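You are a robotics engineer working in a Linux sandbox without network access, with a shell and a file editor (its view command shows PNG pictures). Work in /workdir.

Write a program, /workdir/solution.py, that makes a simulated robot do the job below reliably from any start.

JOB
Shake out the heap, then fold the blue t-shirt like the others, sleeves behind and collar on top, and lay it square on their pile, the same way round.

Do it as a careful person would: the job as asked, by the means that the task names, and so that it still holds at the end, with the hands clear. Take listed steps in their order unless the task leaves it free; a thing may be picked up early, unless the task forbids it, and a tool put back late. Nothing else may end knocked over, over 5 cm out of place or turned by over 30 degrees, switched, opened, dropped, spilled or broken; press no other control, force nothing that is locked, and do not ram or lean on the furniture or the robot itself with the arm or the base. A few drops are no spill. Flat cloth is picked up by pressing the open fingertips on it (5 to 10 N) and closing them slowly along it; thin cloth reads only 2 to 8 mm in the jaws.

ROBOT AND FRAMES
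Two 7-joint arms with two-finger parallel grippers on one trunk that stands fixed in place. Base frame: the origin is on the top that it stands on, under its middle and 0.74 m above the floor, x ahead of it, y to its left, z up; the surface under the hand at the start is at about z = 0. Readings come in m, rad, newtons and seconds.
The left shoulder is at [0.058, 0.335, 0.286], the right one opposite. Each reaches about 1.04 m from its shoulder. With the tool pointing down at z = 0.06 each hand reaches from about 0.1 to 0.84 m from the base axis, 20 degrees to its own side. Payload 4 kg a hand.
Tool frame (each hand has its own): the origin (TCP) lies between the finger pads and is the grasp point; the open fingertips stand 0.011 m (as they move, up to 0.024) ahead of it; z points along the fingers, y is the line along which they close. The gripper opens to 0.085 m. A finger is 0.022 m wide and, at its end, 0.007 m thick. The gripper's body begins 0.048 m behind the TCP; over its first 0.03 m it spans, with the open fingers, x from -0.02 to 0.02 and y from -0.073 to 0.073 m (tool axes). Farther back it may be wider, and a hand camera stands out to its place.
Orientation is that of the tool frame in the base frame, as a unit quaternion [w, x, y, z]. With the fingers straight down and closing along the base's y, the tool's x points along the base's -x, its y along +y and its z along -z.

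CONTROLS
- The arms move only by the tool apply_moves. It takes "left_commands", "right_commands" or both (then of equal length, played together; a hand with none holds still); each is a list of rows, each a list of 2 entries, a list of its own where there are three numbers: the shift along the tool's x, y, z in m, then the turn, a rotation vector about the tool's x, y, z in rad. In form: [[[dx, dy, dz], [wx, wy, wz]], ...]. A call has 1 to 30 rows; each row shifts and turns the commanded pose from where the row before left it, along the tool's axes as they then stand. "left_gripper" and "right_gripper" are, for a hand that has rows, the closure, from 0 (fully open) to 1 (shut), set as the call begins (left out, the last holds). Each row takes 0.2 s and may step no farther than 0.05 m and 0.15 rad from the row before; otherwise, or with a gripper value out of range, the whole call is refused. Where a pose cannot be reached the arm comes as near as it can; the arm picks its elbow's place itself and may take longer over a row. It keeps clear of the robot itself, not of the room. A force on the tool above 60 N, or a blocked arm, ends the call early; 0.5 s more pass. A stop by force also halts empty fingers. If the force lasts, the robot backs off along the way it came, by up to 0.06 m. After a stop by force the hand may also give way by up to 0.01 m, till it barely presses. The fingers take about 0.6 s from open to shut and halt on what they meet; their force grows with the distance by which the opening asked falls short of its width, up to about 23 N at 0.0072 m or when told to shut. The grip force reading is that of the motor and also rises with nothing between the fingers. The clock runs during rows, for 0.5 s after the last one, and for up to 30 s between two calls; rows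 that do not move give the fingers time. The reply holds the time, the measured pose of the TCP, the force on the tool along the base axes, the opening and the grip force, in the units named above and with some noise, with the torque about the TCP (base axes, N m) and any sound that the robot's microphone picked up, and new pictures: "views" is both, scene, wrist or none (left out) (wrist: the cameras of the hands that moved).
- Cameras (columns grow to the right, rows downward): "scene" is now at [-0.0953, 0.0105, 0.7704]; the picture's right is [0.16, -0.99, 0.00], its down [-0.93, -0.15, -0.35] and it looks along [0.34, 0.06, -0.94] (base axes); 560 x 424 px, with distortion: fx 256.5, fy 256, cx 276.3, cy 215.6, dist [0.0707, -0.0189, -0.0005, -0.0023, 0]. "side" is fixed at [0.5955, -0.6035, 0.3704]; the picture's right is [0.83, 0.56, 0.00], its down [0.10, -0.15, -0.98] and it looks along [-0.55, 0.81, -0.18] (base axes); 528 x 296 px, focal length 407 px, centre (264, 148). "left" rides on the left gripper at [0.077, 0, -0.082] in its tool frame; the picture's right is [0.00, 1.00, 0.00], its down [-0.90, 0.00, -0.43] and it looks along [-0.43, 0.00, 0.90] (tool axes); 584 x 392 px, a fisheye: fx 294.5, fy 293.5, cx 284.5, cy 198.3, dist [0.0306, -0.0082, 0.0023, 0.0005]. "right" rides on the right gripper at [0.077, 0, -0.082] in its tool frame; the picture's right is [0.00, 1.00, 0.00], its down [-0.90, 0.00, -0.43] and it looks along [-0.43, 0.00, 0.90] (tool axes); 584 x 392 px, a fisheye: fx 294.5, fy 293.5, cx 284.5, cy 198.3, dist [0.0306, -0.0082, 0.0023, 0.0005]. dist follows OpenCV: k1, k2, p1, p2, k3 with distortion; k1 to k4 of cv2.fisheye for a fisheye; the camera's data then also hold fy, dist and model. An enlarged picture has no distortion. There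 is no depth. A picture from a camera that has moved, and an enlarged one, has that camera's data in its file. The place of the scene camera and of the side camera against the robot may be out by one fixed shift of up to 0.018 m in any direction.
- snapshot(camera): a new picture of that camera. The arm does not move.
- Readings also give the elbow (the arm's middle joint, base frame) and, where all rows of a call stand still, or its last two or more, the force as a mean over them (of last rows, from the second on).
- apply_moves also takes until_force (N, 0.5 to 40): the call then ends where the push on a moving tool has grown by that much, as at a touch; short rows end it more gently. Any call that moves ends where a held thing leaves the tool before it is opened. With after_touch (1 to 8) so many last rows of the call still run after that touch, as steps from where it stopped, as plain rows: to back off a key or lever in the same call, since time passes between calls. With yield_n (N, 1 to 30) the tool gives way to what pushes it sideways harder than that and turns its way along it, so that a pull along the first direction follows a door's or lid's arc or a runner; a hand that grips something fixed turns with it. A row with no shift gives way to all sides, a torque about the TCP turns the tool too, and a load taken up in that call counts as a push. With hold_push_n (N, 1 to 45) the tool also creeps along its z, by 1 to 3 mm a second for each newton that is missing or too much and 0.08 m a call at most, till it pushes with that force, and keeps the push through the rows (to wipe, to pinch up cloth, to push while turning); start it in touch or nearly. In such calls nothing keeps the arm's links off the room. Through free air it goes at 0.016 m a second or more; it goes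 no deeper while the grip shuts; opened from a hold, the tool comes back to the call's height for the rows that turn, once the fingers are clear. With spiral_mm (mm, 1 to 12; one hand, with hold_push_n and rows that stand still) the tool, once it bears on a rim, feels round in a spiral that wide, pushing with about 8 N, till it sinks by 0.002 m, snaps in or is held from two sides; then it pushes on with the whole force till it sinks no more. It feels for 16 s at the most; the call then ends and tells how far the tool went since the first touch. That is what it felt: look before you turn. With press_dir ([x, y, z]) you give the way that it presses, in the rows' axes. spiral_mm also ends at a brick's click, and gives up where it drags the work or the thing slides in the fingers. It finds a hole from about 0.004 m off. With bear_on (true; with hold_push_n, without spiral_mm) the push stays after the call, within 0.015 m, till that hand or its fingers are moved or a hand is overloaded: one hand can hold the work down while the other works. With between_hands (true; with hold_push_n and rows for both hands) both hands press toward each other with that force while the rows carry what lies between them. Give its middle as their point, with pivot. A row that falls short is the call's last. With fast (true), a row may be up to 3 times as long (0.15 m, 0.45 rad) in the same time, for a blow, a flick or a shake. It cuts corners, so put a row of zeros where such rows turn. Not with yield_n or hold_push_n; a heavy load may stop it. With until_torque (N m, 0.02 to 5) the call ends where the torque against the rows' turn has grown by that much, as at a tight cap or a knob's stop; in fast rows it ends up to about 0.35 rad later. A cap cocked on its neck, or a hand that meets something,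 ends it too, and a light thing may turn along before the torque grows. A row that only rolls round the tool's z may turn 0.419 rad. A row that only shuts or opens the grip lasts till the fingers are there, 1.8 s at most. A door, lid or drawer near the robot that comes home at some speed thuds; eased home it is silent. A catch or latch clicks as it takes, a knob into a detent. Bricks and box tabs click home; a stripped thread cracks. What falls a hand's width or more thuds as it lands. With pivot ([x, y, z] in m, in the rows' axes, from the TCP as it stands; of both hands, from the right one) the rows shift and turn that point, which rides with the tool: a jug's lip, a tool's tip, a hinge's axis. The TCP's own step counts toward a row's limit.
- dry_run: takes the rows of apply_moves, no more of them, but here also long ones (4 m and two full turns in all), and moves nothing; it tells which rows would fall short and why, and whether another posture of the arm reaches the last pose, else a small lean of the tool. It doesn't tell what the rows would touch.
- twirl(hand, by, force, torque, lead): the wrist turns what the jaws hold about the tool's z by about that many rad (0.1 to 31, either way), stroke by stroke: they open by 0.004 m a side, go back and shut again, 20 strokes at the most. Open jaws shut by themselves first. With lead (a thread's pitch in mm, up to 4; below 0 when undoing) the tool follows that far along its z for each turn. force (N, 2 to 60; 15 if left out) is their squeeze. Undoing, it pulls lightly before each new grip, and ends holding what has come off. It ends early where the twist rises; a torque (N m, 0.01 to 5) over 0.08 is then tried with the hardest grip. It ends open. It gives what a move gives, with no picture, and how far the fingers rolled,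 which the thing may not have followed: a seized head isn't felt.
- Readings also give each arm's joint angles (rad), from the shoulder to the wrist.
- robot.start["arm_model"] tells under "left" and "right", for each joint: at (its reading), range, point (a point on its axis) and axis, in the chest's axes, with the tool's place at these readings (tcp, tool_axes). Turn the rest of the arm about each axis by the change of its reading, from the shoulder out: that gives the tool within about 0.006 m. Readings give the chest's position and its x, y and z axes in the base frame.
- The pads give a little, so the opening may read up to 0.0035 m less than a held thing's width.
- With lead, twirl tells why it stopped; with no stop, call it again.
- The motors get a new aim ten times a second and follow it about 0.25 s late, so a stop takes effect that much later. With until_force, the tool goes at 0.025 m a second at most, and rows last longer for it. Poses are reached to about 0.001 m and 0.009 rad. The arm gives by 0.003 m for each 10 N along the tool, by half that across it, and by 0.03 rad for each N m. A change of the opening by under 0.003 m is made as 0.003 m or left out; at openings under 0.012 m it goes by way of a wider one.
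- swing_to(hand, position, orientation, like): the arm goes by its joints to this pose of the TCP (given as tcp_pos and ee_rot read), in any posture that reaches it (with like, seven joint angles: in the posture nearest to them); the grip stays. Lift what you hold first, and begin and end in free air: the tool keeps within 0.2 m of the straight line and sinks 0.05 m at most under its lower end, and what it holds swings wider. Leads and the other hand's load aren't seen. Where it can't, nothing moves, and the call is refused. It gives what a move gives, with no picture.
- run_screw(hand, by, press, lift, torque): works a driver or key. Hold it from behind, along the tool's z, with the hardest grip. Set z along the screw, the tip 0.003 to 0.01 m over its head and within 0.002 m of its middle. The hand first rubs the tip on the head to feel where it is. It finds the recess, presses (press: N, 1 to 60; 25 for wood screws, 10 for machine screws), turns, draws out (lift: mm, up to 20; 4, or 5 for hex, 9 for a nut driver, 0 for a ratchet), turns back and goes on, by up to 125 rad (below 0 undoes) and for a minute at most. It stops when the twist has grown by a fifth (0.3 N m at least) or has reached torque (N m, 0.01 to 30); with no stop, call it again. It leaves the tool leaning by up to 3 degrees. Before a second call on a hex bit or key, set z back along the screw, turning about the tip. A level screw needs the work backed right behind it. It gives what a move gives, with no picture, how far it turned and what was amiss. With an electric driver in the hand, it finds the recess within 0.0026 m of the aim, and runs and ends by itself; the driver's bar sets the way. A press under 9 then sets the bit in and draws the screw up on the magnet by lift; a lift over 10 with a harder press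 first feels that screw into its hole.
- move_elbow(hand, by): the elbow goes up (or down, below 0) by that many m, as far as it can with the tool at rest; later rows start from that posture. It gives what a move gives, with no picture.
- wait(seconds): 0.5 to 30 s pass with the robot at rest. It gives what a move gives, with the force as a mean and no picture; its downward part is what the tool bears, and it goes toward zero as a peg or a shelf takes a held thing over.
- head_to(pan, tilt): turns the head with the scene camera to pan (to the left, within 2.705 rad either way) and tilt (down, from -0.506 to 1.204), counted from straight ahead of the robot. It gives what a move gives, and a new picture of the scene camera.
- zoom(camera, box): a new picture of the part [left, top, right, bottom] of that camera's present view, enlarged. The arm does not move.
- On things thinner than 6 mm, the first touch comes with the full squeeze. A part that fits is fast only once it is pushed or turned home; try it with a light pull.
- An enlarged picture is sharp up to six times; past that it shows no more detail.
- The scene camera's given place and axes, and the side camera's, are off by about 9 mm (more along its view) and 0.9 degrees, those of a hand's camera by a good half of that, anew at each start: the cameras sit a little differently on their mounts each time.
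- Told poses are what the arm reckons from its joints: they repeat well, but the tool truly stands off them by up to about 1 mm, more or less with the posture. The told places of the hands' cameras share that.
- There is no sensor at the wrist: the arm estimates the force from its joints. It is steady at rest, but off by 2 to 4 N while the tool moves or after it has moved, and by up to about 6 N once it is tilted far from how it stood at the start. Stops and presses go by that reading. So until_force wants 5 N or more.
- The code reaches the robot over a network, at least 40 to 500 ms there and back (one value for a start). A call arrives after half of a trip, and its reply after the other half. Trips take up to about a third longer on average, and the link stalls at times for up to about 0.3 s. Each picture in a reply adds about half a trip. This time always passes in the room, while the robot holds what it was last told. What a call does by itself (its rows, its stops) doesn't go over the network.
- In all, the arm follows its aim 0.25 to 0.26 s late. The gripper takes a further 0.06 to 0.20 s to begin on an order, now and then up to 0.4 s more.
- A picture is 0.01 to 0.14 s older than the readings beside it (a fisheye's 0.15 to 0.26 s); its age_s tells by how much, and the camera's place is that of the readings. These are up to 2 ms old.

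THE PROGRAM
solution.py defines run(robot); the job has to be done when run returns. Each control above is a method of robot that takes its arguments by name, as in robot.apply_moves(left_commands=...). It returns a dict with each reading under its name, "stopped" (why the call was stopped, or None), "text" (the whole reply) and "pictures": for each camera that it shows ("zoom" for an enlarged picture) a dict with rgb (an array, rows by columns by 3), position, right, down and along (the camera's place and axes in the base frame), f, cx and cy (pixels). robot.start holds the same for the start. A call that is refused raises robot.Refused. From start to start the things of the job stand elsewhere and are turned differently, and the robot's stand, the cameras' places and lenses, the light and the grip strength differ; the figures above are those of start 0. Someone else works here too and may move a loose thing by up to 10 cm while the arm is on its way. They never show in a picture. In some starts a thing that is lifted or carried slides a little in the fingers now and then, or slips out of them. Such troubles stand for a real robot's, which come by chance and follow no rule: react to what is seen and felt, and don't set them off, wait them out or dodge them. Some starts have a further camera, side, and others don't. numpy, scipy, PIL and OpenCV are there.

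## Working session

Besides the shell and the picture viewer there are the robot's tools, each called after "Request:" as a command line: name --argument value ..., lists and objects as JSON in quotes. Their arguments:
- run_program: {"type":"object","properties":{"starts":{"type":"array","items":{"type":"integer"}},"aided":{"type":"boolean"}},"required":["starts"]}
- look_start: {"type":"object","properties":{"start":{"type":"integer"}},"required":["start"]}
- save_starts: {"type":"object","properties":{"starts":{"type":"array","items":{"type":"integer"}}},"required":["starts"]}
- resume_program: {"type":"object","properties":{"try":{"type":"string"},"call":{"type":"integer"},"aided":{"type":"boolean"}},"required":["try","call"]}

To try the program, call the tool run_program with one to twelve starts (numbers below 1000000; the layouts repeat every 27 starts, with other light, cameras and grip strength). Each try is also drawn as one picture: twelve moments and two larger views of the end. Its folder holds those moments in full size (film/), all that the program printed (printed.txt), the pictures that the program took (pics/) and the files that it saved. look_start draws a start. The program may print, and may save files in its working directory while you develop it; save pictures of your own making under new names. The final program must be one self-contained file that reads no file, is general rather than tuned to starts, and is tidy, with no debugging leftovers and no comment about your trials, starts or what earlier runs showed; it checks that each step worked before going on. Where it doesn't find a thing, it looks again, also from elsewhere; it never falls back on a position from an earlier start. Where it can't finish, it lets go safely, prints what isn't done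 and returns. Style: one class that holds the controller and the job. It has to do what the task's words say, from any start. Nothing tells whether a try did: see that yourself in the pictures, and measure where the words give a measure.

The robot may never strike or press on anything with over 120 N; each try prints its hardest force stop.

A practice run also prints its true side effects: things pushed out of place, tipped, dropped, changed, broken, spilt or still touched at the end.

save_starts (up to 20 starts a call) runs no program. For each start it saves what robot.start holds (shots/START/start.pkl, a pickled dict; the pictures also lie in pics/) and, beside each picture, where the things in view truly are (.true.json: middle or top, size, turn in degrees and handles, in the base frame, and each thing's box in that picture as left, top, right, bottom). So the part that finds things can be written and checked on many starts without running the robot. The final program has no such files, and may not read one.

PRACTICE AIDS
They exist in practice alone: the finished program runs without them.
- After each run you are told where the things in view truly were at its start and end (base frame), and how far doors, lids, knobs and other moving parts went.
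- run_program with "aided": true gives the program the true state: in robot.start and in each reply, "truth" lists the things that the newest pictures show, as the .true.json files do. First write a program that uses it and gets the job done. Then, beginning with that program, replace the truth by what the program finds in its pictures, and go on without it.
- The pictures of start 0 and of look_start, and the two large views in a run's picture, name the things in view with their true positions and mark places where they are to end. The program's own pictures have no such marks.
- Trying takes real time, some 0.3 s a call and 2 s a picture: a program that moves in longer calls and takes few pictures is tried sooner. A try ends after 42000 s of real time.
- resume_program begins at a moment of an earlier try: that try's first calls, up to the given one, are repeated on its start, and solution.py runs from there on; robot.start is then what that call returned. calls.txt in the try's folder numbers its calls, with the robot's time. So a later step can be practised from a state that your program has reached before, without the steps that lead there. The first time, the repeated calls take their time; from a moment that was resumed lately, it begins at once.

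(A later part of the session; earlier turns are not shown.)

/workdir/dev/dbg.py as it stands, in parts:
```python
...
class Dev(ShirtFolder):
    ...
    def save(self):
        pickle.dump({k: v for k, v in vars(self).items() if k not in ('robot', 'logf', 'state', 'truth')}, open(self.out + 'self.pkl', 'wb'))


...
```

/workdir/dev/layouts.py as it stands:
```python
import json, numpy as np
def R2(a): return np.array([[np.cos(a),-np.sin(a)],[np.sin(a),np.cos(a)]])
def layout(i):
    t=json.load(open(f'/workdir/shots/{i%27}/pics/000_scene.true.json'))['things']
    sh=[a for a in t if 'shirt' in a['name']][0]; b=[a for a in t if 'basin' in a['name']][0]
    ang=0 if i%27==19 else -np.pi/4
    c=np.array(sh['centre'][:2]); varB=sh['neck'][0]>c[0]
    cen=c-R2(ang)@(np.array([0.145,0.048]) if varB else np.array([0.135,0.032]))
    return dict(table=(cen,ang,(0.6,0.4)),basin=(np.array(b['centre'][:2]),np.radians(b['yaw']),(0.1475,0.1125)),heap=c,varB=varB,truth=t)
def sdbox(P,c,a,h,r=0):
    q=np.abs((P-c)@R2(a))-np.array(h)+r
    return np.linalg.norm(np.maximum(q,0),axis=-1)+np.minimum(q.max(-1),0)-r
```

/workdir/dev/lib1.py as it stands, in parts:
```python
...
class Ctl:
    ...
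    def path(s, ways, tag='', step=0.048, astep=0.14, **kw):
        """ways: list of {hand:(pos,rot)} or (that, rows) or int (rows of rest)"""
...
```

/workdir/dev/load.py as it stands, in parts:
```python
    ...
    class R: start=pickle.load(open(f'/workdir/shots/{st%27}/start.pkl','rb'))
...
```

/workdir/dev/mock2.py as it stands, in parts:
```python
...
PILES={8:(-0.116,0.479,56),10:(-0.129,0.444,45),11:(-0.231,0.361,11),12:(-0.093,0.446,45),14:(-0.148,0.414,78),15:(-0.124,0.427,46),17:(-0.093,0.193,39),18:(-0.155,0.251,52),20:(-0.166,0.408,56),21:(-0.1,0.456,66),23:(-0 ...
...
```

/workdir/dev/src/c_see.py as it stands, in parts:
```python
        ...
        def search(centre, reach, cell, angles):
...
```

View /workdir/runs/026_start339/film.png

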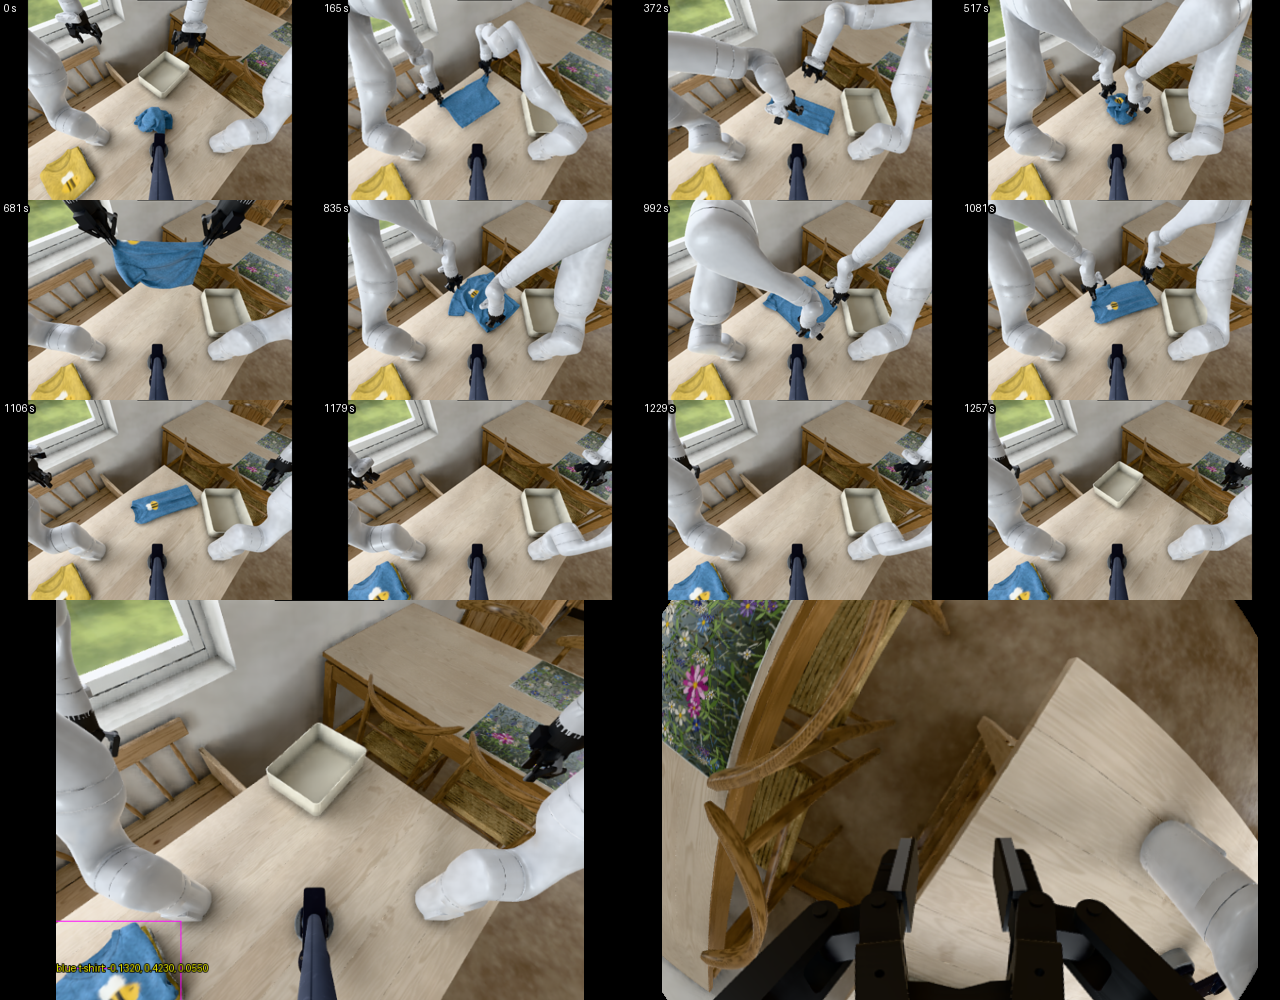

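View /workdir/runs/026_start336/film.png

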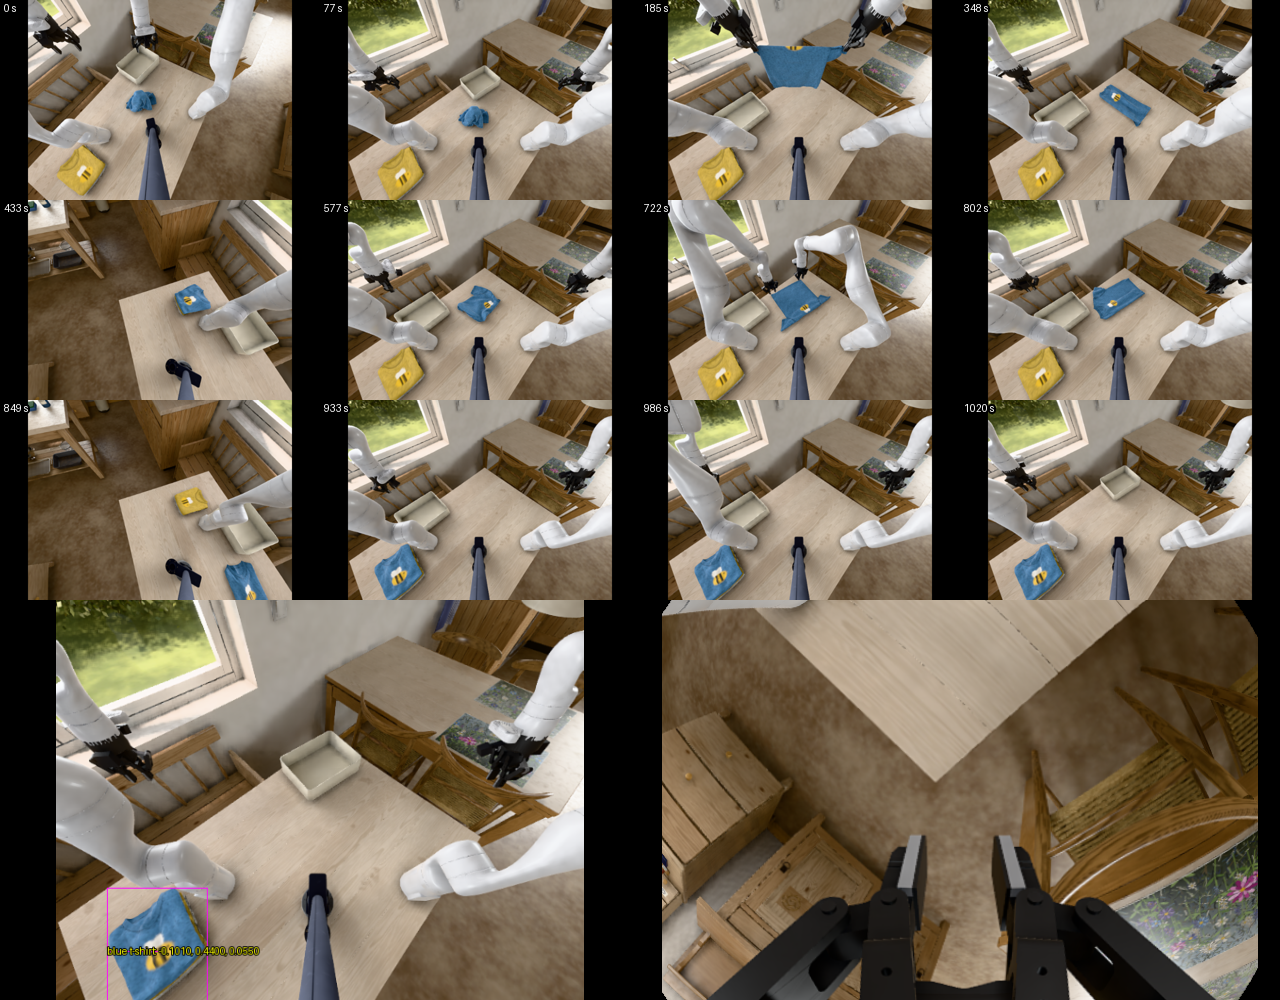

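```bash
cd /workdir/runs; python3 - <<'EOF'
from PIL import Image, ImageDraw
import glob
fs=sorted(glob.glob('026_start*/film.png'))
# end views
W=Image.new('RGB',(4*400,3*400))
for i,f in enumerate(fs):
    im=Image.open(f).convert('RGB').crop((56,600,584,1000)).resize((400,303),Image.LANCZOS)
    W.paste(im,((i%4)*400,(i//4)*303)); ImageDraw.Draw(W).text(((i%4)*400+4,(i//4)*303+4),f[9:12],fill=(255,0,0))
W.crop((0,0,1600,909)).save('/tmp/ends.png')
EOF
for s in 325 326 336 339; do echo "== $s"; awk '{printf "%s:%s ", int($2), substr($4,1,2)}' 026_start$s/calls.txt; echo; done
```

```text
== 325
1:ap 2:ap 7:sw 11:sw 12:he 13:sn 16:he 16:sn 17:zo 19:he 20:sn 20:zo 21:zo 23:he 24:sn 24:zo 36:sw 47:sw 50:ap 51:wa 52:sn 52:sn 57:ap 58:wa 59:sn 59:sn 63:ap 72:sn 73:sn 84:sw 88:ap 90:wa 90:sn 93:ap 96:ap 97:ap 99:ap 101:ap 104:ap 106:ap 109:ap 109:sn 110:zo 117:sw 124:sw 127:ap 128:wa 129:sn 129:sn 133:ap 134:sn 142:sw 149:sw 153:ap 154:ap 156:ap 157:ap 159:ap 161:ap 162:ap 164:ap 166:ap 170:ap 173:ap 175:ap 177:wa 177:sn 177:zo 182:ap 185:ap 187:ap 190:ap 195:ap 195:sn 196:zo 201:sw 206:sw 210:ap 212:ap 214:ap 215:ap 217:ap 218:ap 220:ap 223:ap 225:ap 227:ap 228:wa 229:sn 229:zo 233:ap 236:ap 238:ap 241:ap 244:ap 249:ap 250:sn 250:zo 254:sw 255:sw 260:ap 261:ap 263:ap 264:ap 266:ap 268:ap 269:ap 272:ap 276:ap 278:ap 282:ap 283:sn 283:zo 288:sw 290:sw 294:ap 295:ap 297:ap 298:ap 300:ap 302:ap 304:ap 307:ap 309:ap 315:ap 315:sn 316:zo 319:he 319:sn 320:zo 323:he 323:sn 335:sw 344:sw 348:ap 351:ap 352:ap 353:ap 355:ap 357:ap 359:ap 361:ap 363:ap 366:ap 369:ap 371:ap 374:ap 377:ap 379:ap 381:ap 387:ap 394:ap 399:ap 400:sn 403:he 403:sn 404:zo 413:sw 417:ap 424:ap 425:ap 427:ap 428:ap 430:ap 431:ap 432:ap 434:ap 435:ap 441:ap 447:ap 448:sn 448:zo 452:he 452:sn 458:sw 459:ap 461:wa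 461:sn 463:ap 466:ap 468:ap 470:ap 472:ap 476:ap 477:ap 481:ap 483:ap 484:sn 
== 326
1:ap 2:ap 5:sw 9:sw 11:he 11:sn 14:he 14:sn 15:zo 17:he 18:sn 18:zo 18:zo 21:he 21:sn 21:zo 30:sw 41:sw 45:ap 46:wa 46:sn 47:sn 52:ap 54:wa 54:sn 54:sn 58:ap 65:sn 66:sn 78:sw 82:ap 84:wa 84:sn 86:ap 88:ap 90:ap 92:ap 94:ap 96:ap 99:ap 103:ap 103:sn 104:zo 111:sw 117:sw 121:ap 123:wa 123:sn 123:sn 128:ap 128:sn 136:sw 142:sw 147:ap 149:ap 150:ap 152:ap 153:ap 154:ap 158:ap 160:ap 164:ap 166:ap 169:ap 170:wa 171:sn 171:zo 176:ap 178:ap 181:ap 183:ap 188:ap 188:sn 189:zo 191:sw 193:sw 197:ap 199:ap 200:ap 201:ap 203:ap 204:ap 206:ap 208:ap 210:ap 213:ap 215:ap 216:wa 216:sn 217:zo 220:ap 223:ap 226:ap 228:ap 234:ap 234:sn 234:zo 239:sw 243:sw 247:ap 248:ap 249:ap 251:ap 252:ap 254:ap 255:ap 257:ap 259:ap 261:ap 263:ap 265:wa 265:sn 265:zo 269:ap 271:ap 274:ap 276:ap 278:ap 283:ap 284:sn 284:zo 290:sw 294:sw 297:ap 299:ap 300:ap 301:ap 303:ap 304:ap 306:ap 307:ap 309:ap 311:ap 314:ap 318:ap 318:sn 319:zo 321:sw 325:sw 329:ap 331:ap 333:ap 334:ap 336:ap 337:ap 339:ap 341:ap 344:ap 346:ap 349:ap 350:sn 350:zo 353:he 354:sn 354:zo 357:he 358:sn 376:sw 382:sw 386:ap 387:ap 389:ap 390:ap 391:ap 393:ap 394:ap 397:ap 399:ap 401:ap 404:ap 406:ap 409:ap 411:ap 413:ap 415:ap 423:ap 430:ap 431:sn 433:he 434:sn 435:zo 444:sw 448:ap 454:ap 455:ap 457:ap 459:ap 460:ap 461:ap 463:ap 464:ap 465:ap 470:ap 475:ap 475:sn 476:zo 479:he 479:sn 485:sw 491:ap 492:wa 493:sn 495:ap 497:ap 499:ap 501:ap 503:ap 504:ap 506:ap 509:ap 512:ap 512:sn 
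== 336
1:ap 2:ap 7:sw 11:sw 13:he 13:sn 16:he 17:sn 18:zo 21:he 21:sn 22:zo 23:zo 25:he 26:sn 27:zo 38:sw 49:sw 53:ap 55:wa 55:sn 56:sn 62:ap 63:wa 64:sn 65:sn 68:ap 75:sn 76:sn 88:sw 92:ap 94:wa 95:sn 97:ap 100:ap 101:ap 103:ap 105:ap 108:ap 110:ap 113:ap 114:sn 114:zo 121:sw 128:sw 132:ap 133:wa 133:sn 134:sn 138:ap 139:sn 146:sw 153:sw 157:ap 158:ap 160:ap 162:ap 163:ap 166:ap 167:ap 170:ap 172:ap 177:ap 180:ap 183:ap 184:wa 185:sn 185:zo 190:ap 193:ap 195:ap 197:ap 203:ap 203:sn 204:zo 209:sw 214:sw 218:ap 221:ap 222:ap 224:ap 225:ap 228:ap 229:ap 231:ap 234:ap 237:ap 239:ap 240:wa 241:sn 242:zo 246:ap 250:ap 252:ap 255:ap 257:ap 263:ap 263:sn 264:zo 270:sw 274:sw 278:ap 280:ap 282:ap 283:ap 285:ap 287:ap 288:ap 290:ap 293:ap 296:ap 298:ap 303:ap 303:sn 304:zo 308:sw 312:sw 317:ap 319:ap 321:ap 323:ap 324:ap 326:ap 328:ap 331:ap 333:ap 338:ap 339:sn 339:zo 343:he 343:sn 344:zo 347:he 348:sn 365:sw 371:sw 376:ap 377:ap 379:ap 381:ap 383:ap 385:ap 387:ap 390:ap 392:ap 395:ap 398:ap 402:ap 405:ap 408:ap 410:ap 413:ap 418:ap 423:ap 428:ap 429:sn 432:he 433:sn 434:zo 443:sw 447:ap 452:ap 455:ap 456:ap 458:ap 460:ap 462:ap 465:ap 468:ap 471:ap 473:ap 476:ap 479:ap 482:ap 485:ap 489:ap 492:he 492:sn 493:zo 503:sw 506:sw 511:ap 512:wa 513:sn 514:sn 518:ap 518:sn 529:sw 532:sw 536:ap 539:ap 540:ap 542:ap 544:ap 546:ap 549:ap 551:ap 554:ap 556:ap 558:wa 558:sn 559:zo 563:ap 566:ap 568:ap 571:ap 576:ap 577:sn 578:zo 590:sw 595:sw 599:ap 601:ap 603:ap 604:ap 606:ap 608:ap 610:ap 612:ap 615:ap 618:ap 620:ap 622:wa 622:sn 623:zo 627:ap 630:ap 632:ap 635:ap 637:ap 643:ap 643:sn 644:zo 654:sw 656:sw 660:ap 662:ap 663:ap 665:ap 667:ap 668:ap 670:ap 673:ap 675:ap 677:ap 680:ap 681:wa 682:sn 682:zo 687:ap 690:ap 693:ap 695:ap 700:ap 701:sn 702:zo 709:sw 713:sw 719:ap 721:ap 723:ap 724:ap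 726:ap 728:ap 729:ap 733:ap 735:ap 738:ap 740:ap 742:wa 742:sn 743:zo 748:ap 752:ap 755:ap 758:ap 760:ap 767:ap 767:sn 768:zo 772:sw 774:sw 778:ap 780:ap 781:ap 783:ap 785:ap 787:ap 788:ap 791:ap 794:ap 796:ap 801:ap 802:sn 802:zo 808:sw 810:sw 815:ap 818:ap 819:ap 821:ap 822:ap 825:ap 826:ap 829:ap 831:ap 834:ap 838:ap 843:ap 843:sn 844:zo 848:he 848:sn 849:zo 852:he 853:sn 863:sw 872:sw 877:ap 880:ap 881:ap 883:ap 884:ap 887:ap 888:ap 891:ap 894:ap 897:ap 899:ap 903:ap 906:ap 909:ap 912:ap 915:ap 920:ap 926:ap 932:ap 932:sn 936:he 936:sn 937:zo 946:sw 950:ap 958:ap 959:ap 961:ap 963:ap 964:ap 966:ap 967:ap 969:ap 970:ap 976:ap 981:ap 982:sn 983:zo 986:he 987:sn 993:sw 994:ap 996:wa 996:sn 998:ap 1000:ap 1002:ap 1005:ap 1007:ap 1010:ap 1012:ap 1016:ap 1018:ap 1019:sn 
== 339
1:ap 2:ap 5:sw 8:sw 9:he 10:sn 12:he 13:sn 13:zo 15:he 15:sn 16:zo 16:zo 18:he 18:sn 19:zo 26:sw 37:sw 41:ap 43:wa 43:sn 43:sn 48:ap 49:wa 49:sn 50:sn 54:ap 60:sn 60:sn 67:sw 72:ap 73:wa 73:sn 76:ap 78:ap 79:ap 81:ap 83:ap 85:ap 87:ap 90:ap 91:sn 91:zo 98:sw 103:sw 107:ap 109:wa 109:sn 109:sn 112:ap 113:sn 121:sw 127:sw 131:ap 133:ap 135:ap 136:ap 137:ap 139:ap 140:ap 142:ap 145:ap 149:ap 151:ap 154:ap 155:wa 155:sn 156:zo 160:ap 162:ap 165:ap 167:ap 171:ap 171:sn 171:zo 173:sw 176:sw 180:ap 182:ap 183:ap 185:ap 186:ap 188:ap 189:ap 191:ap 194:ap 196:ap 199:ap 200:wa 200:sn 200:zo 204:ap 207:ap 210:ap 212:ap 216:ap 217:sn 217:zo 222:sw 227:sw 231:ap 233:ap 234:ap 235:ap 237:ap 238:ap 240:ap 241:ap 243:ap 246:ap 248:ap 249:ap 251:wa 251:sn 251:zo 255:ap 258:ap 260:ap 262:ap 264:ap 269:ap 270:sn 270:zo 275:sw 279:sw 283:ap 284:ap 286:ap 287:ap 288:ap 290:ap 291:ap 295:ap 298:ap 300:ap 304:ap 304:sn 305:zo 315:sw 319:sw 323:ap 325:ap 326:ap 327:ap 329:ap 330:ap 331:ap 334:ap 337:ap 339:ap 343:ap 343:sn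 343:zo 346:he 347:sn 347:zo 350:he 350:sn 362:sw 368:sw 372:ap 373:ap 375:ap 376:ap 378:ap 379:ap 381:ap 383:ap 386:ap 388:ap 391:ap 394:ap 397:ap 399:ap 401:ap 403:ap 410:ap 418:ap 418:sn 421:he 421:sn 422:zo 431:sw 435:ap 441:ap 443:ap 444:ap 445:ap 447:ap 448:ap 452:ap 454:ap 457:ap 460:ap 462:ap 465:ap 467:ap 470:ap 474:ap 476:he 477:sn 477:zo 487:sw 490:sw 493:ap 494:wa 494:sn 495:sn 498:ap 498:sn 504:sw 511:sw 515:ap 516:ap 518:ap 520:ap 522:ap 523:ap 525:ap 528:ap 531:ap 534:ap 536:ap 537:wa 538:sn 538:zo 542:ap 545:ap 547:ap 549:ap 554:ap 554:sn 554:zo 557:sw 560:sw 564:ap 565:ap 567:ap 569:ap 570:ap 572:ap 573:ap 576:ap 578:ap 580:ap 582:ap 584:ap 585:wa 585:sn 586:zo 589:ap 592:ap 594:ap 596:ap 601:ap 601:sn 601:zo 605:sw 608:sw 611:ap 613:ap 615:ap 616:ap 617:ap 620:ap 621:ap 623:ap 625:ap 628:ap 630:ap 632:wa 632:sn 632:zo 636:ap 639:ap 641:ap 643:ap 647:ap 648:sn 648:zo 656:sw 658:sw 662:ap 664:ap 666:ap 667:ap 668:ap 670:ap 671:ap 673:ap 675:ap 677:ap 679:ap 680:wa 680:sn 681:zo 686:ap 688:ap 691:ap 693:ap 695:ap 701:ap 701:sn 702:zo 706:sw 719:sw 723:ap 724:ap 725:ap 727:ap 728:ap 730:ap 731:ap 734:ap 736:ap 739:ap 742:ap 743:wa 744:sn 744:zo 748:ap 751:ap 753:ap 756:ap 760:ap 760:sn 761:zo 764:sw 774:sw 778:ap 780:ap 781:ap 783:ap 784:ap 786:ap 787:ap 790:ap 792:ap 794:ap 796:ap 798:wa 798:sn 798:zo 802:ap 805:ap 807:ap 809:ap 811:ap 817:ap 817:sn 818:zo 824:sw 828:sw 832:ap 834:ap 835:ap 837:ap 838:ap 840:ap 841:ap 843:ap 845:ap 848:ap 850:ap 854:ap 854:sn 855:zo 861:sw 864:sw 869:ap 870:ap 871:ap 873:ap 874:ap 876:ap 877:ap 880:ap 883:ap 886:ap 888:ap 889:wa 889:sn 890:zo 895:ap 897:ap 900:ap 902:ap 904:ap 911:ap 911:sn 911:zo 914:sw 922:sw 926:ap 928:ap 929:ap 931:ap 932:ap 934:ap 935:ap 938:ap 940:ap 943:ap 945:ap 946:wa 947:sn 947:zo 951:ap 954:ap 958:ap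 959:ap 965:ap 965:sn 965:zo 974:sw 984:sw 989:ap 992:ap 993:ap 994:ap 996:ap 998:ap 999:ap 1001:ap 1004:ap 1006:ap 1008:ap 1009:wa 1009:sn 1009:zo 1014:ap 1016:ap 1019:ap 1021:ap 1023:ap 1029:ap 1030:sn 1030:zo 1034:sw 1044:sw 1047:ap 1049:ap 1050:ap 1051:ap 1053:ap 1055:ap 1056:ap 1058:ap 1059:ap 1062:ap 1064:ap 1068:ap 1068:sn 1069:zo 1073:sw 1074:sw 1078:ap 1080:ap 1081:ap 1083:ap 1084:ap 1086:ap 1087:ap 1090:ap 1092:ap 1094:ap 1098:ap 1098:sn 1099:zo 1102:he 1102:sn 1102:zo 1105:he 1105:sn 1114:sw 1123:sw 1127:ap 1130:ap 1131:ap 1132:ap 1134:ap 1135:ap 1137:ap 1138:ap 1141:ap 1144:ap 1147:ap 1149:ap 1153:ap 1155:ap 1158:ap 1161:ap 1163:ap 1168:ap 1173:ap 1179:ap 1179:sn 1182:he 1182:sn 1183:zo 1191:sw 1194:ap 1201:ap 1203:ap 1204:ap 1206:ap 1207:ap 1209:ap 1210:ap 1212:ap 1213:ap 1219:ap 1225:ap 1225:sn 1225:zo 1228:he 1228:sn 1234:sw 1235:ap 1237:wa 1237:sn 1239:ap 1241:ap 1242:ap 1244:ap 1246:ap 1248:ap 1250:ap 1254:ap 1256:ap 1256:sn 
```

View /tmp/ends.png

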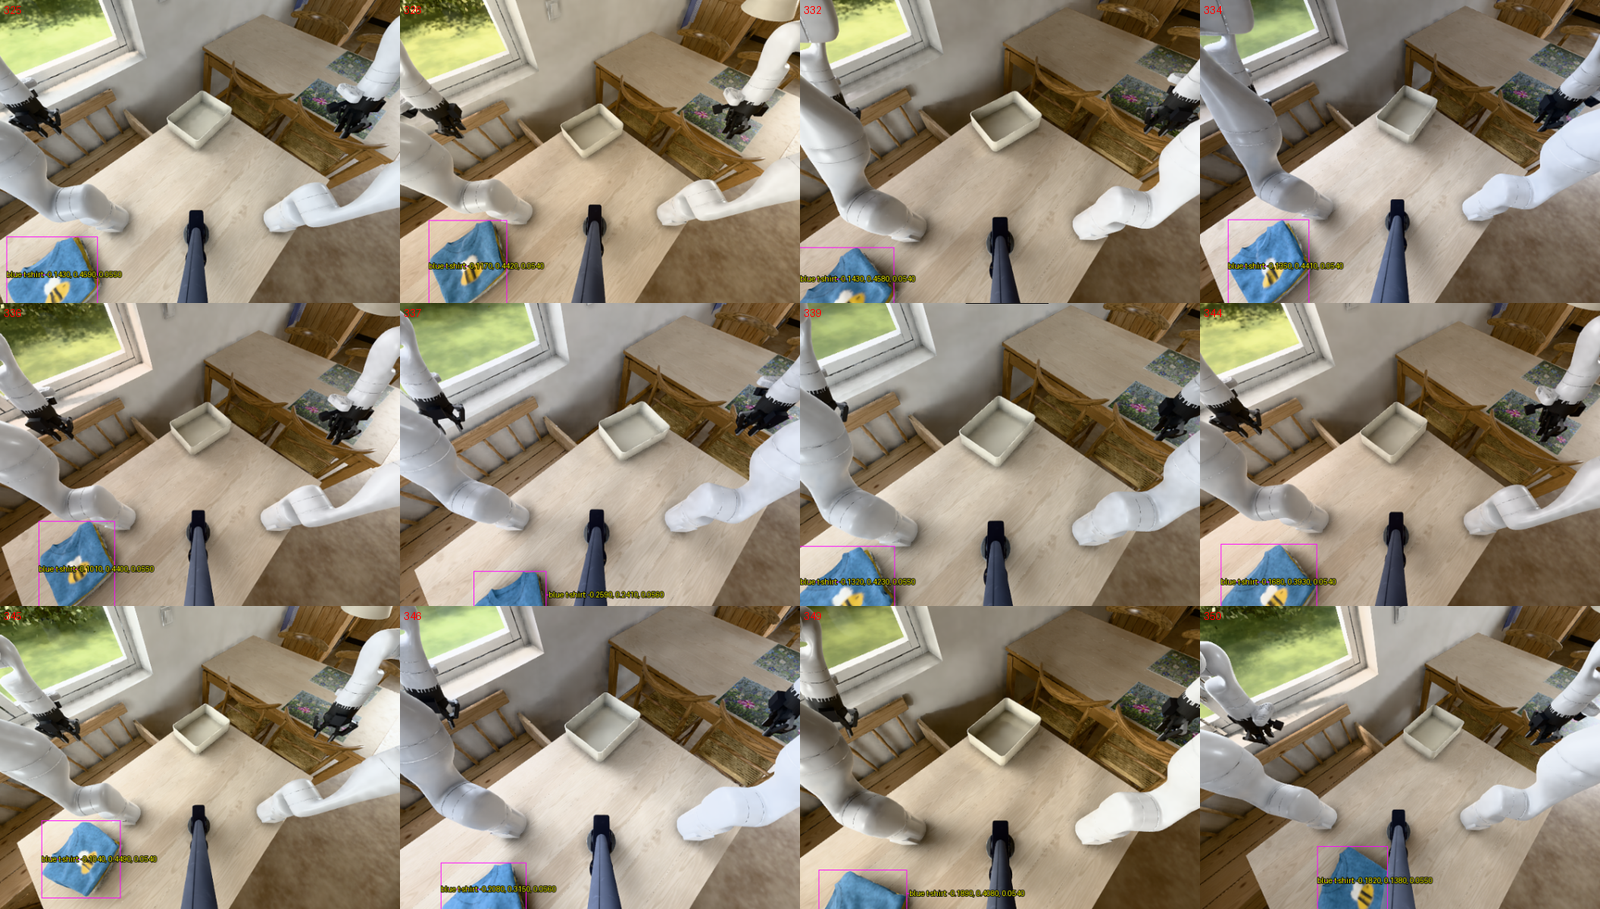

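```bash
cd /workdir/dev; cat > /tmp/t26.py <<'EOF'
import numpy as np, pickle, glob, re, sys
sys.path.insert(0,'/workdir/dev')
src=open('/workdir/dev/mock2.py').read(); exec(re.search(r'PILES=\{.*\}',src).group(0))
E={325:([-0.143,0.459],[[-0.117,0.543],[-0.054,0.507]],[-0.068,0.533]),326:([-0.117,0.442],[[-0.08,0.529],[-0.017,0.466]],[-0.028,0.508]),
332:([-0.143,0.458],[[-0.122,0.556],[-0.043,0.514]],[-0.079,0.551]),334:([-0.135,0.441],[[-0.108,0.558],[-0.044,0.483]],[-0.057,0.524]),
336:([-0.101,0.44],[[-0.051,0.528],[0.011,0.472]],[-0.013,0.51]),337:([-0.259,0.241],[[-0.194,0.33],[-0.162,0.233]],[-0.156,0.288]),
339:([-0.132,0.423],[[-0.104,0.517],[-0.055,0.469]],[-0.054,0.505]),344:([-0.168,0.393],[[-0.153,0.49],[-0.103,0.457]],[-0.103,0.481]),
345:([-0.104,0.449],[[-0.103,0.557],[-0.022,0.514]],[-0.047,0.549]),346:([-0.208,0.315],[[-0.158,0.414],[-0.142,0.346]],[-0.112,0.378]),
349:([-0.189,0.408],[[-0.211,0.511],[-0.137,0.475]],[-0.153,0.516]),350:([-0.182,0.138],[[-0.174,0.244],[-0.117,0.205]],[-0.131,0.238])}
for s,(m,h,n) in E.items():
    x,y,a=PILES[s%27]; a=np.radians(a); R=np.array([[np.cos(a),np.sin(a)],[-np.sin(a),np.cos(a)]]); L=lambda p:(1000*(np.array(p)-(x,y))@R.T).round().astype(int).tolist()
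    d=np.array(n)-m
    print(s,s%27,'table pile',PILES[s%27],'mid',L(m),'neck',L(n),'hem',L(h),'dir %.0f len %.0f'%(np.degrees(np.arctan2(d[1],d[0])),1000*np.hypot(*d)))
EOF
python3 /tmp/t26.py; cat load.py; for d in ../runs/025_start* ../runs/023_start*; do ls $d/self.pkl 2>/dev/null; done | head -30
cd /workdir/runs; python3 - <<'EOF'
from PIL import Image, ImageDraw
import glob
fs=sorted(glob.glob('026_start*/film.png'))
for k in range(2):
    W=Image.new('RGB',(6*264,6*200))
    for i,f in enumerate(fs[6*k:6*k+6]):
        im=Image.open(f).convert('RGB')
        for j in range(6):
            n=j+6; c=im.crop(((n%4)*320+28,(n//4)*200,(n%4)*320+292,(n//4)*200+200)); W.paste(c,(j*264,i*200))
        ImageDraw.Draw(W).text((4,i*200+4),f[9:12],fill=(255,0,0))
    W.save('/tmp/f%d.png'%k)
EOF
```

```text
325 1 table pile (-0.128, 0.451, 43) mid [-6, 16] neck [100, 19] hem [[71, 60], [92, -10]] dir 45 len 105
326 2 table pile (-0.12, 0.454, 40) mid [-5, -11] neck [105, -18] hem [[79, 32], [87, -57]] dir 37 len 111
332 8 table pile (-0.116, 0.479, 56) mid [-33, 11] neck [80, 10] hem [[60, 48], [70, -41]] dir 55 len 113
334 10 table pile (-0.129, 0.444, 45) mid [-6, 2] neck [107, 6] hem [[95, 66], [88, -33]] dir 47 len 114
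336 12 table pile (-0.093, 0.446, 45) mid [-10, 1] neck [102, -11] hem [[88, 28], [92, -55]] dir 39 len 112
337 13 table pile (-0.251, 0.255, 25) mid [-13, -9] neck [100, -10] hem [[83, 44], [71, -58]] dir 25 len 113
339 15 table pile (-0.124, 0.427, 46) mid [-8, 3] neck [105, 4] hem [[79, 48], [78, -20]] dir 46 len 113
344 20 table pile (-0.166, 0.408, 56) mid [-14, -7] neck [96, -11] hem [[75, 35], [76, -25]] dir 54 len 109
345 21 table pile (-0.1, 0.456, 66) mid [-8, 1] neck [107, -11] hem [[91, 44], [85, -48]] dir 60 len 115
346 22 table pile (-0.202, 0.333, 36) mid [-15, -11] neck [99, -16] hem [[83, 40], [56, -25]] dir 33 len 115
349 25 table pile (-0.171, 0.402, 73) mid [0, 19] neck [114, 16] hem [[93, 70], [80, -11]] dir 72 len 114
350 26 table pile (-0.178, 0.151, 67) mid [-14, -1] neck [98, -9] hem [[87, 33], [74, -35]] dir 63 len 112
import sys,time,pickle,json,os; sys.path.insert(0,'/workdir/dev')
PARTS=[n for n in ('a_head','b_motion','c_see','d_room','e_cloth','f_job') if os.path.exists('/workdir/dev/src/'+n+'.py')]
SRC=''.join(open('/workdir/dev/src/'+n+'.py').read() for n in PARTS)
exec(compile(SRC,'sol','exec'))
from layouts import layout
def pic(path,cam=None):
    p=json.load(open(path+'.json')); p['rgb']=cv2.imread(path+'.png')[:,:,::-1].copy(); p['camera']=cam or {'zoom':'scene'}.get(path.split('_')[-1],path.split('_')[-1]); return p
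def folder(st=1):
    class R: start=pickle.load(open(f'/workdir/shots/{st%27}/start.pkl','rb'))
    return ShirtFolder(R)
def show(im): return np.clip(np.transpose(im,(1,0,2))[::-1,::-1,::-1],0,255).astype(np.uint8).copy()
import glob,ast
def pics(run):
    return [n[:-4] for n in sorted(glob.glob(f'/workdir/runs/{run}/pics/*.png')) if not os.path.basename(n).startswith('000')]
def survey7(st):
    N=pics(f'007_start{st}'); Z=[n for n in N if n.endswith('zoom')]; S=[n for n in N if n.endswith('scene')]; W=[n for n in N if n.endswith(('left','right'))]
    before=lambda z: [s for s in S if s<z][-1]
    PT=[ast.literal_eval(l[3:]) for l in open(f'/workdir/runs/007_start{st}/log.txt') if l.startswith('PT')][-1]
    B=[ast.literal_eval(l[2:]) for l in open(f'/workdir/runs/007_start{st}/log.txt') if l.startswith('B ')]
    return SimpleNamespace(front=pic(before(Z[0])),zf=pic(Z[0]),back=pic(before(Z[1])),zb=pic(Z[1]),wr=[pic(w) for w in W[:4]],aside=pic(before(Z[2])),za=pic(Z[2]),hover=[pic(W[4]),pic(W[-1])],pw=pic(W[5]),PT=PT,Ba=B[3])
../runs/025_start298/self.pkl
../runs/025_start303/self.pkl
../runs/025_start305/self.pkl
../runs/025_start307/self.pkl
../runs/025_start309/self.pkl
../runs/025_start310/self.pkl
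../runs/025_start311/self.pkl
../runs/025_start312/self.pkl
../runs/025_start313/self.pkl
../runs/025_start318/self.pkl
../runs/025_start320/self.pkl
../runs/025_start323/self.pkl
../runs/023_start246/self.pkl
../runs/023_start251/self.pkl
../runs/023_start252/self.pkl
../runs/023_start254/self.pkl
../runs/023_start255/self.pkl
../runs/023_start256/self.pkl
../runs/023_start257/self.pkl
../runs/023_start258/self.pkl
../runs/023_start263/self.pkl
../runs/023_start264/self.pkl
../runs/023_start266/self.pkl
../runs/023_start268/self.pkl
```

View /tmp/f0.png

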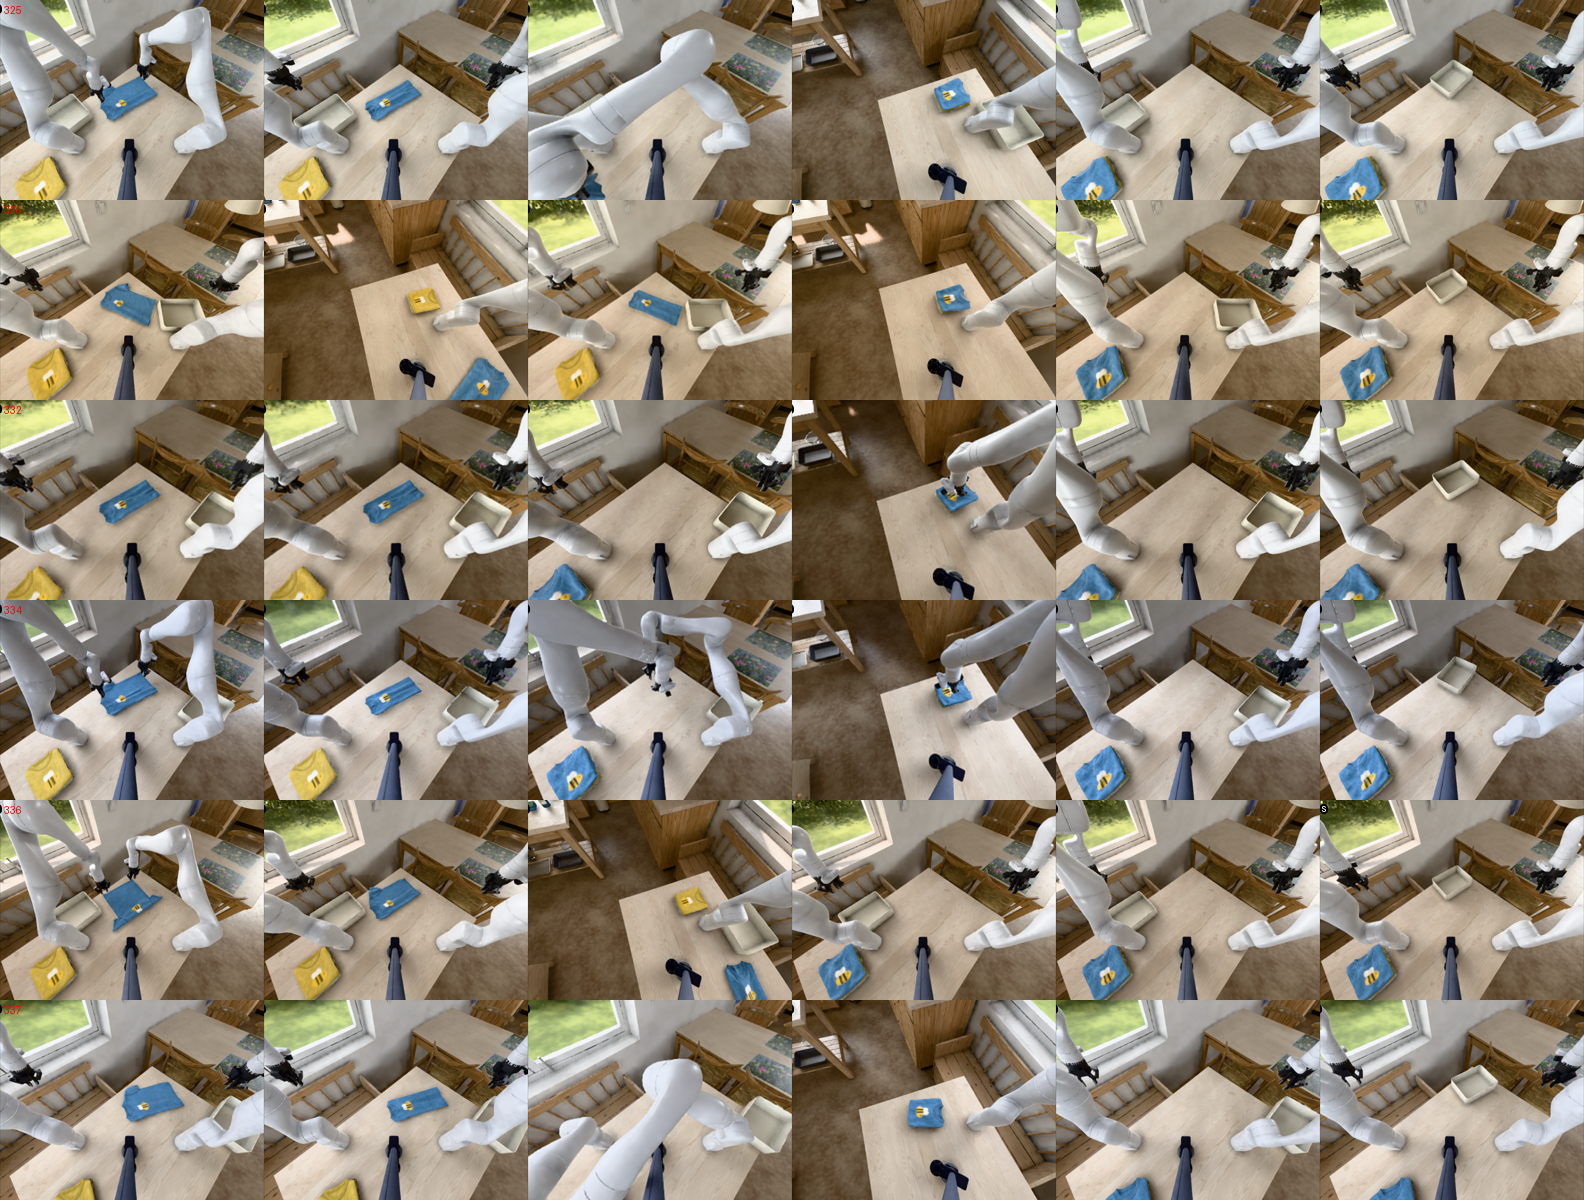

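View /tmp/f1.png

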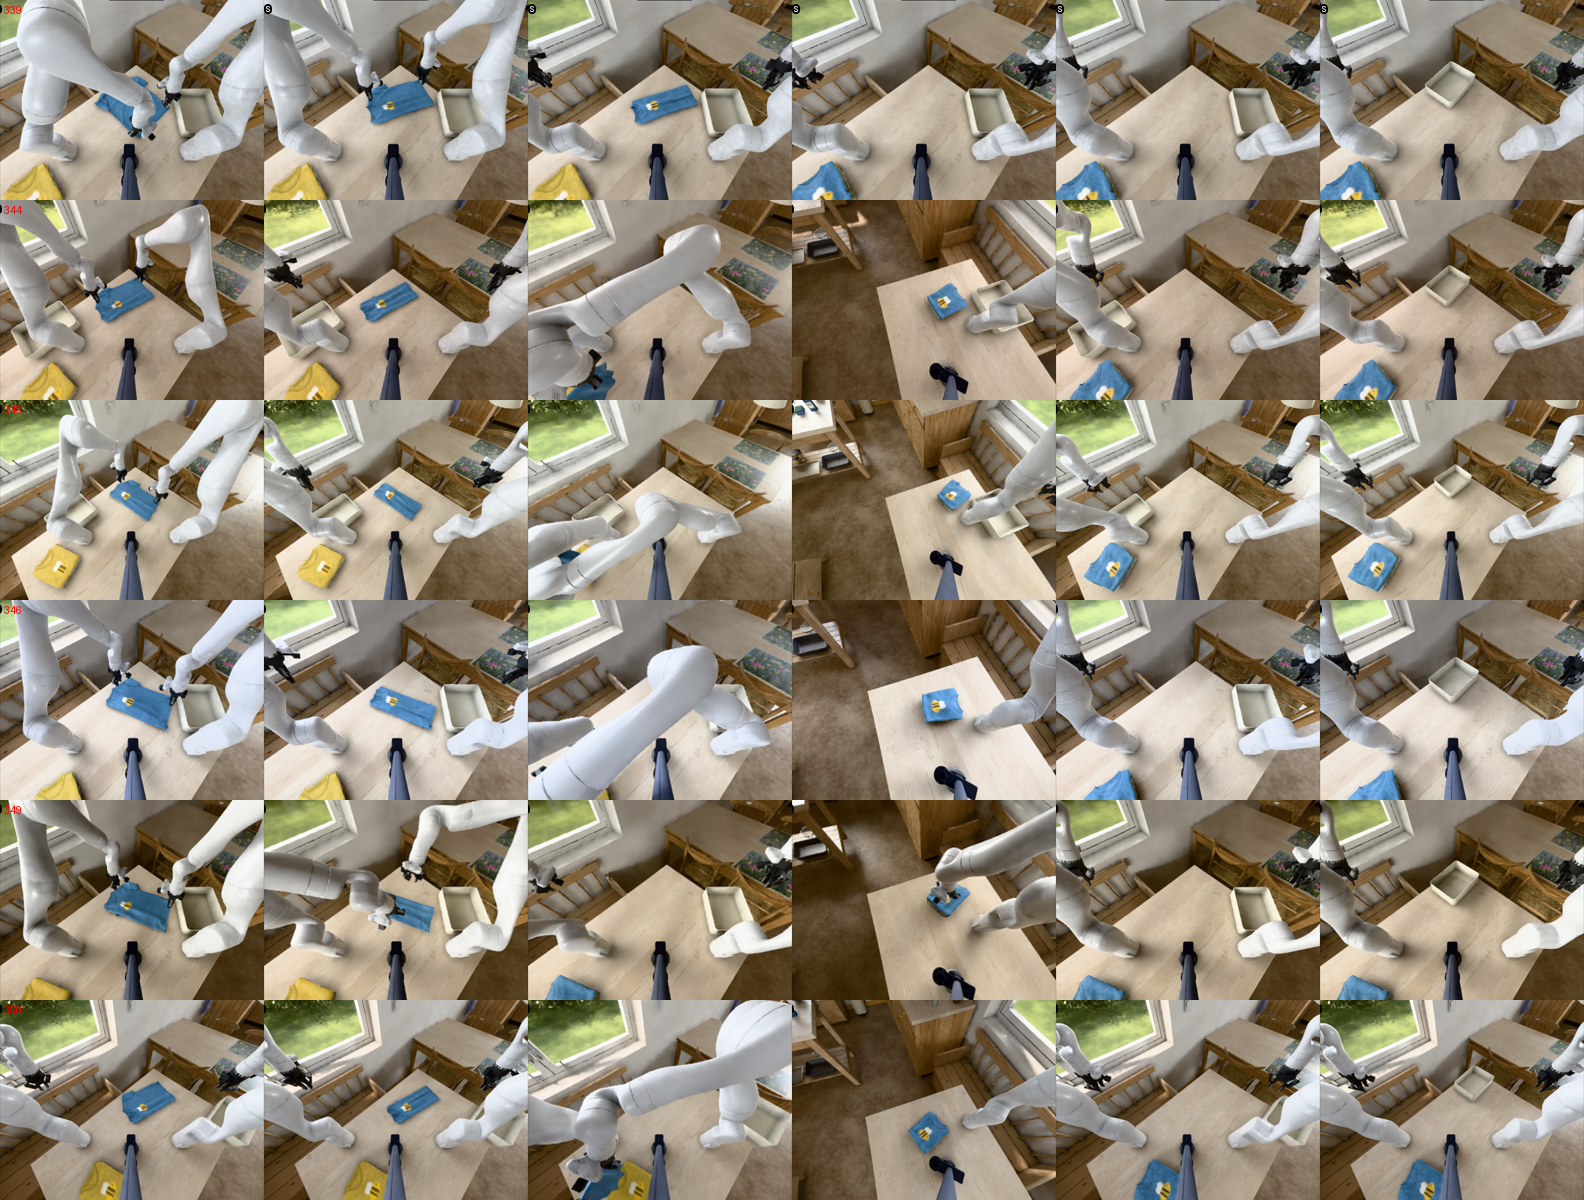

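```bash
cd /workdir/dev; cat > /tmp/t26b.py <<'EOF'
import numpy as np, pickle, glob, io, contextlib
with contextlib.redirect_stdout(io.StringIO()): exec(open('/tmp/t26.py').read())
class U(pickle.Unpickler):
    def find_class(s,m,n):
        try: return super().find_class(m,n)
        except Exception: return lambda *a,**k: None
P={}
for f in sorted(glob.glob('/workdir/runs/0[12]*_start*/look*.pkl'),key=lambda f:(f.split('/')[-2],f)):
    run=f.split('/')[-2]
    if int(run[:3])<17 or not f.endswith('look01.pkl'): continue
    try: d=U(open(f,'rb')).load()
    except Exception as e: continue
    p=d['pile']; P.setdefault(int(run.split('start')[-1])%27,[]).append((run,*p.centre.round(3),round(np.degrees(p.angle))))
for s,(m,h,n) in E.items():
    print(s,s%27,'shirt mid',m,[tuple(map(lambda v: v if isinstance(v,str) else float(v),q)) for q in P.get(s%27,[])][-4:])
EOF
python3 /tmp/t26b.py
```

```text
325 1 shirt mid [-0.143, 0.459] [('025_start298', -0.126, 0.457, 44.0)]
326 2 shirt mid [-0.117, 0.442] [('020_start191', -0.11, 0.442, 39.0)]
332 8 shirt mid [-0.143, 0.458] [('020_start197', -0.142, 0.462, 56.0), ('022_start224', -0.137, 0.471, 56.0), ('023_start251', -0.139, 0.465, 56.0), ('025_start305', -0.139, 0.464, 56.0)]
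334 10 shirt mid [-0.135, 0.441] [('020_start199', -0.128, 0.437, 45.0), ('025_start307', -0.132, 0.445, 43.0)]
336 12 shirt mid [-0.101, 0.44] [('020_start201', -0.096, 0.442, 43.0), ('023_start255', -0.096, 0.447, 43.0), ('025_start309', -0.093, 0.449, 43.0)]
337 13 shirt mid [-0.259, 0.241] [('022_start229', -0.249, 0.248, 26.0), ('023_start256', -0.251, 0.247, 27.0), ('025_start310', -0.244, 0.245, 26.0)]
339 15 shirt mid [-0.132, 0.423] [('023_start258', -0.124, 0.426, 45.0), ('025_start312', -0.123, 0.427, 45.0)]
344 20 shirt mid [-0.168, 0.393] [('023_start263', -0.162, 0.4, 56.0)]
345 21 shirt mid [-0.104, 0.449] [('020_start210', -0.098, 0.457, 66.0), ('022_start237', -0.09, 0.46, 66.0), ('023_start264', -0.098, 0.46, 66.0), ('025_start318', -0.095, 0.462, 66.0)]
346 22 shirt mid [-0.208, 0.315] []
349 25 shirt mid [-0.189, 0.408] [('023_start268', -0.189, 0.416, 73.0)]
350 26 shirt mid [-0.182, 0.138] [('022_start242', -0.181, 0.149, 66.0), ('025_start323', -0.18, 0.149, 66.0)]
```

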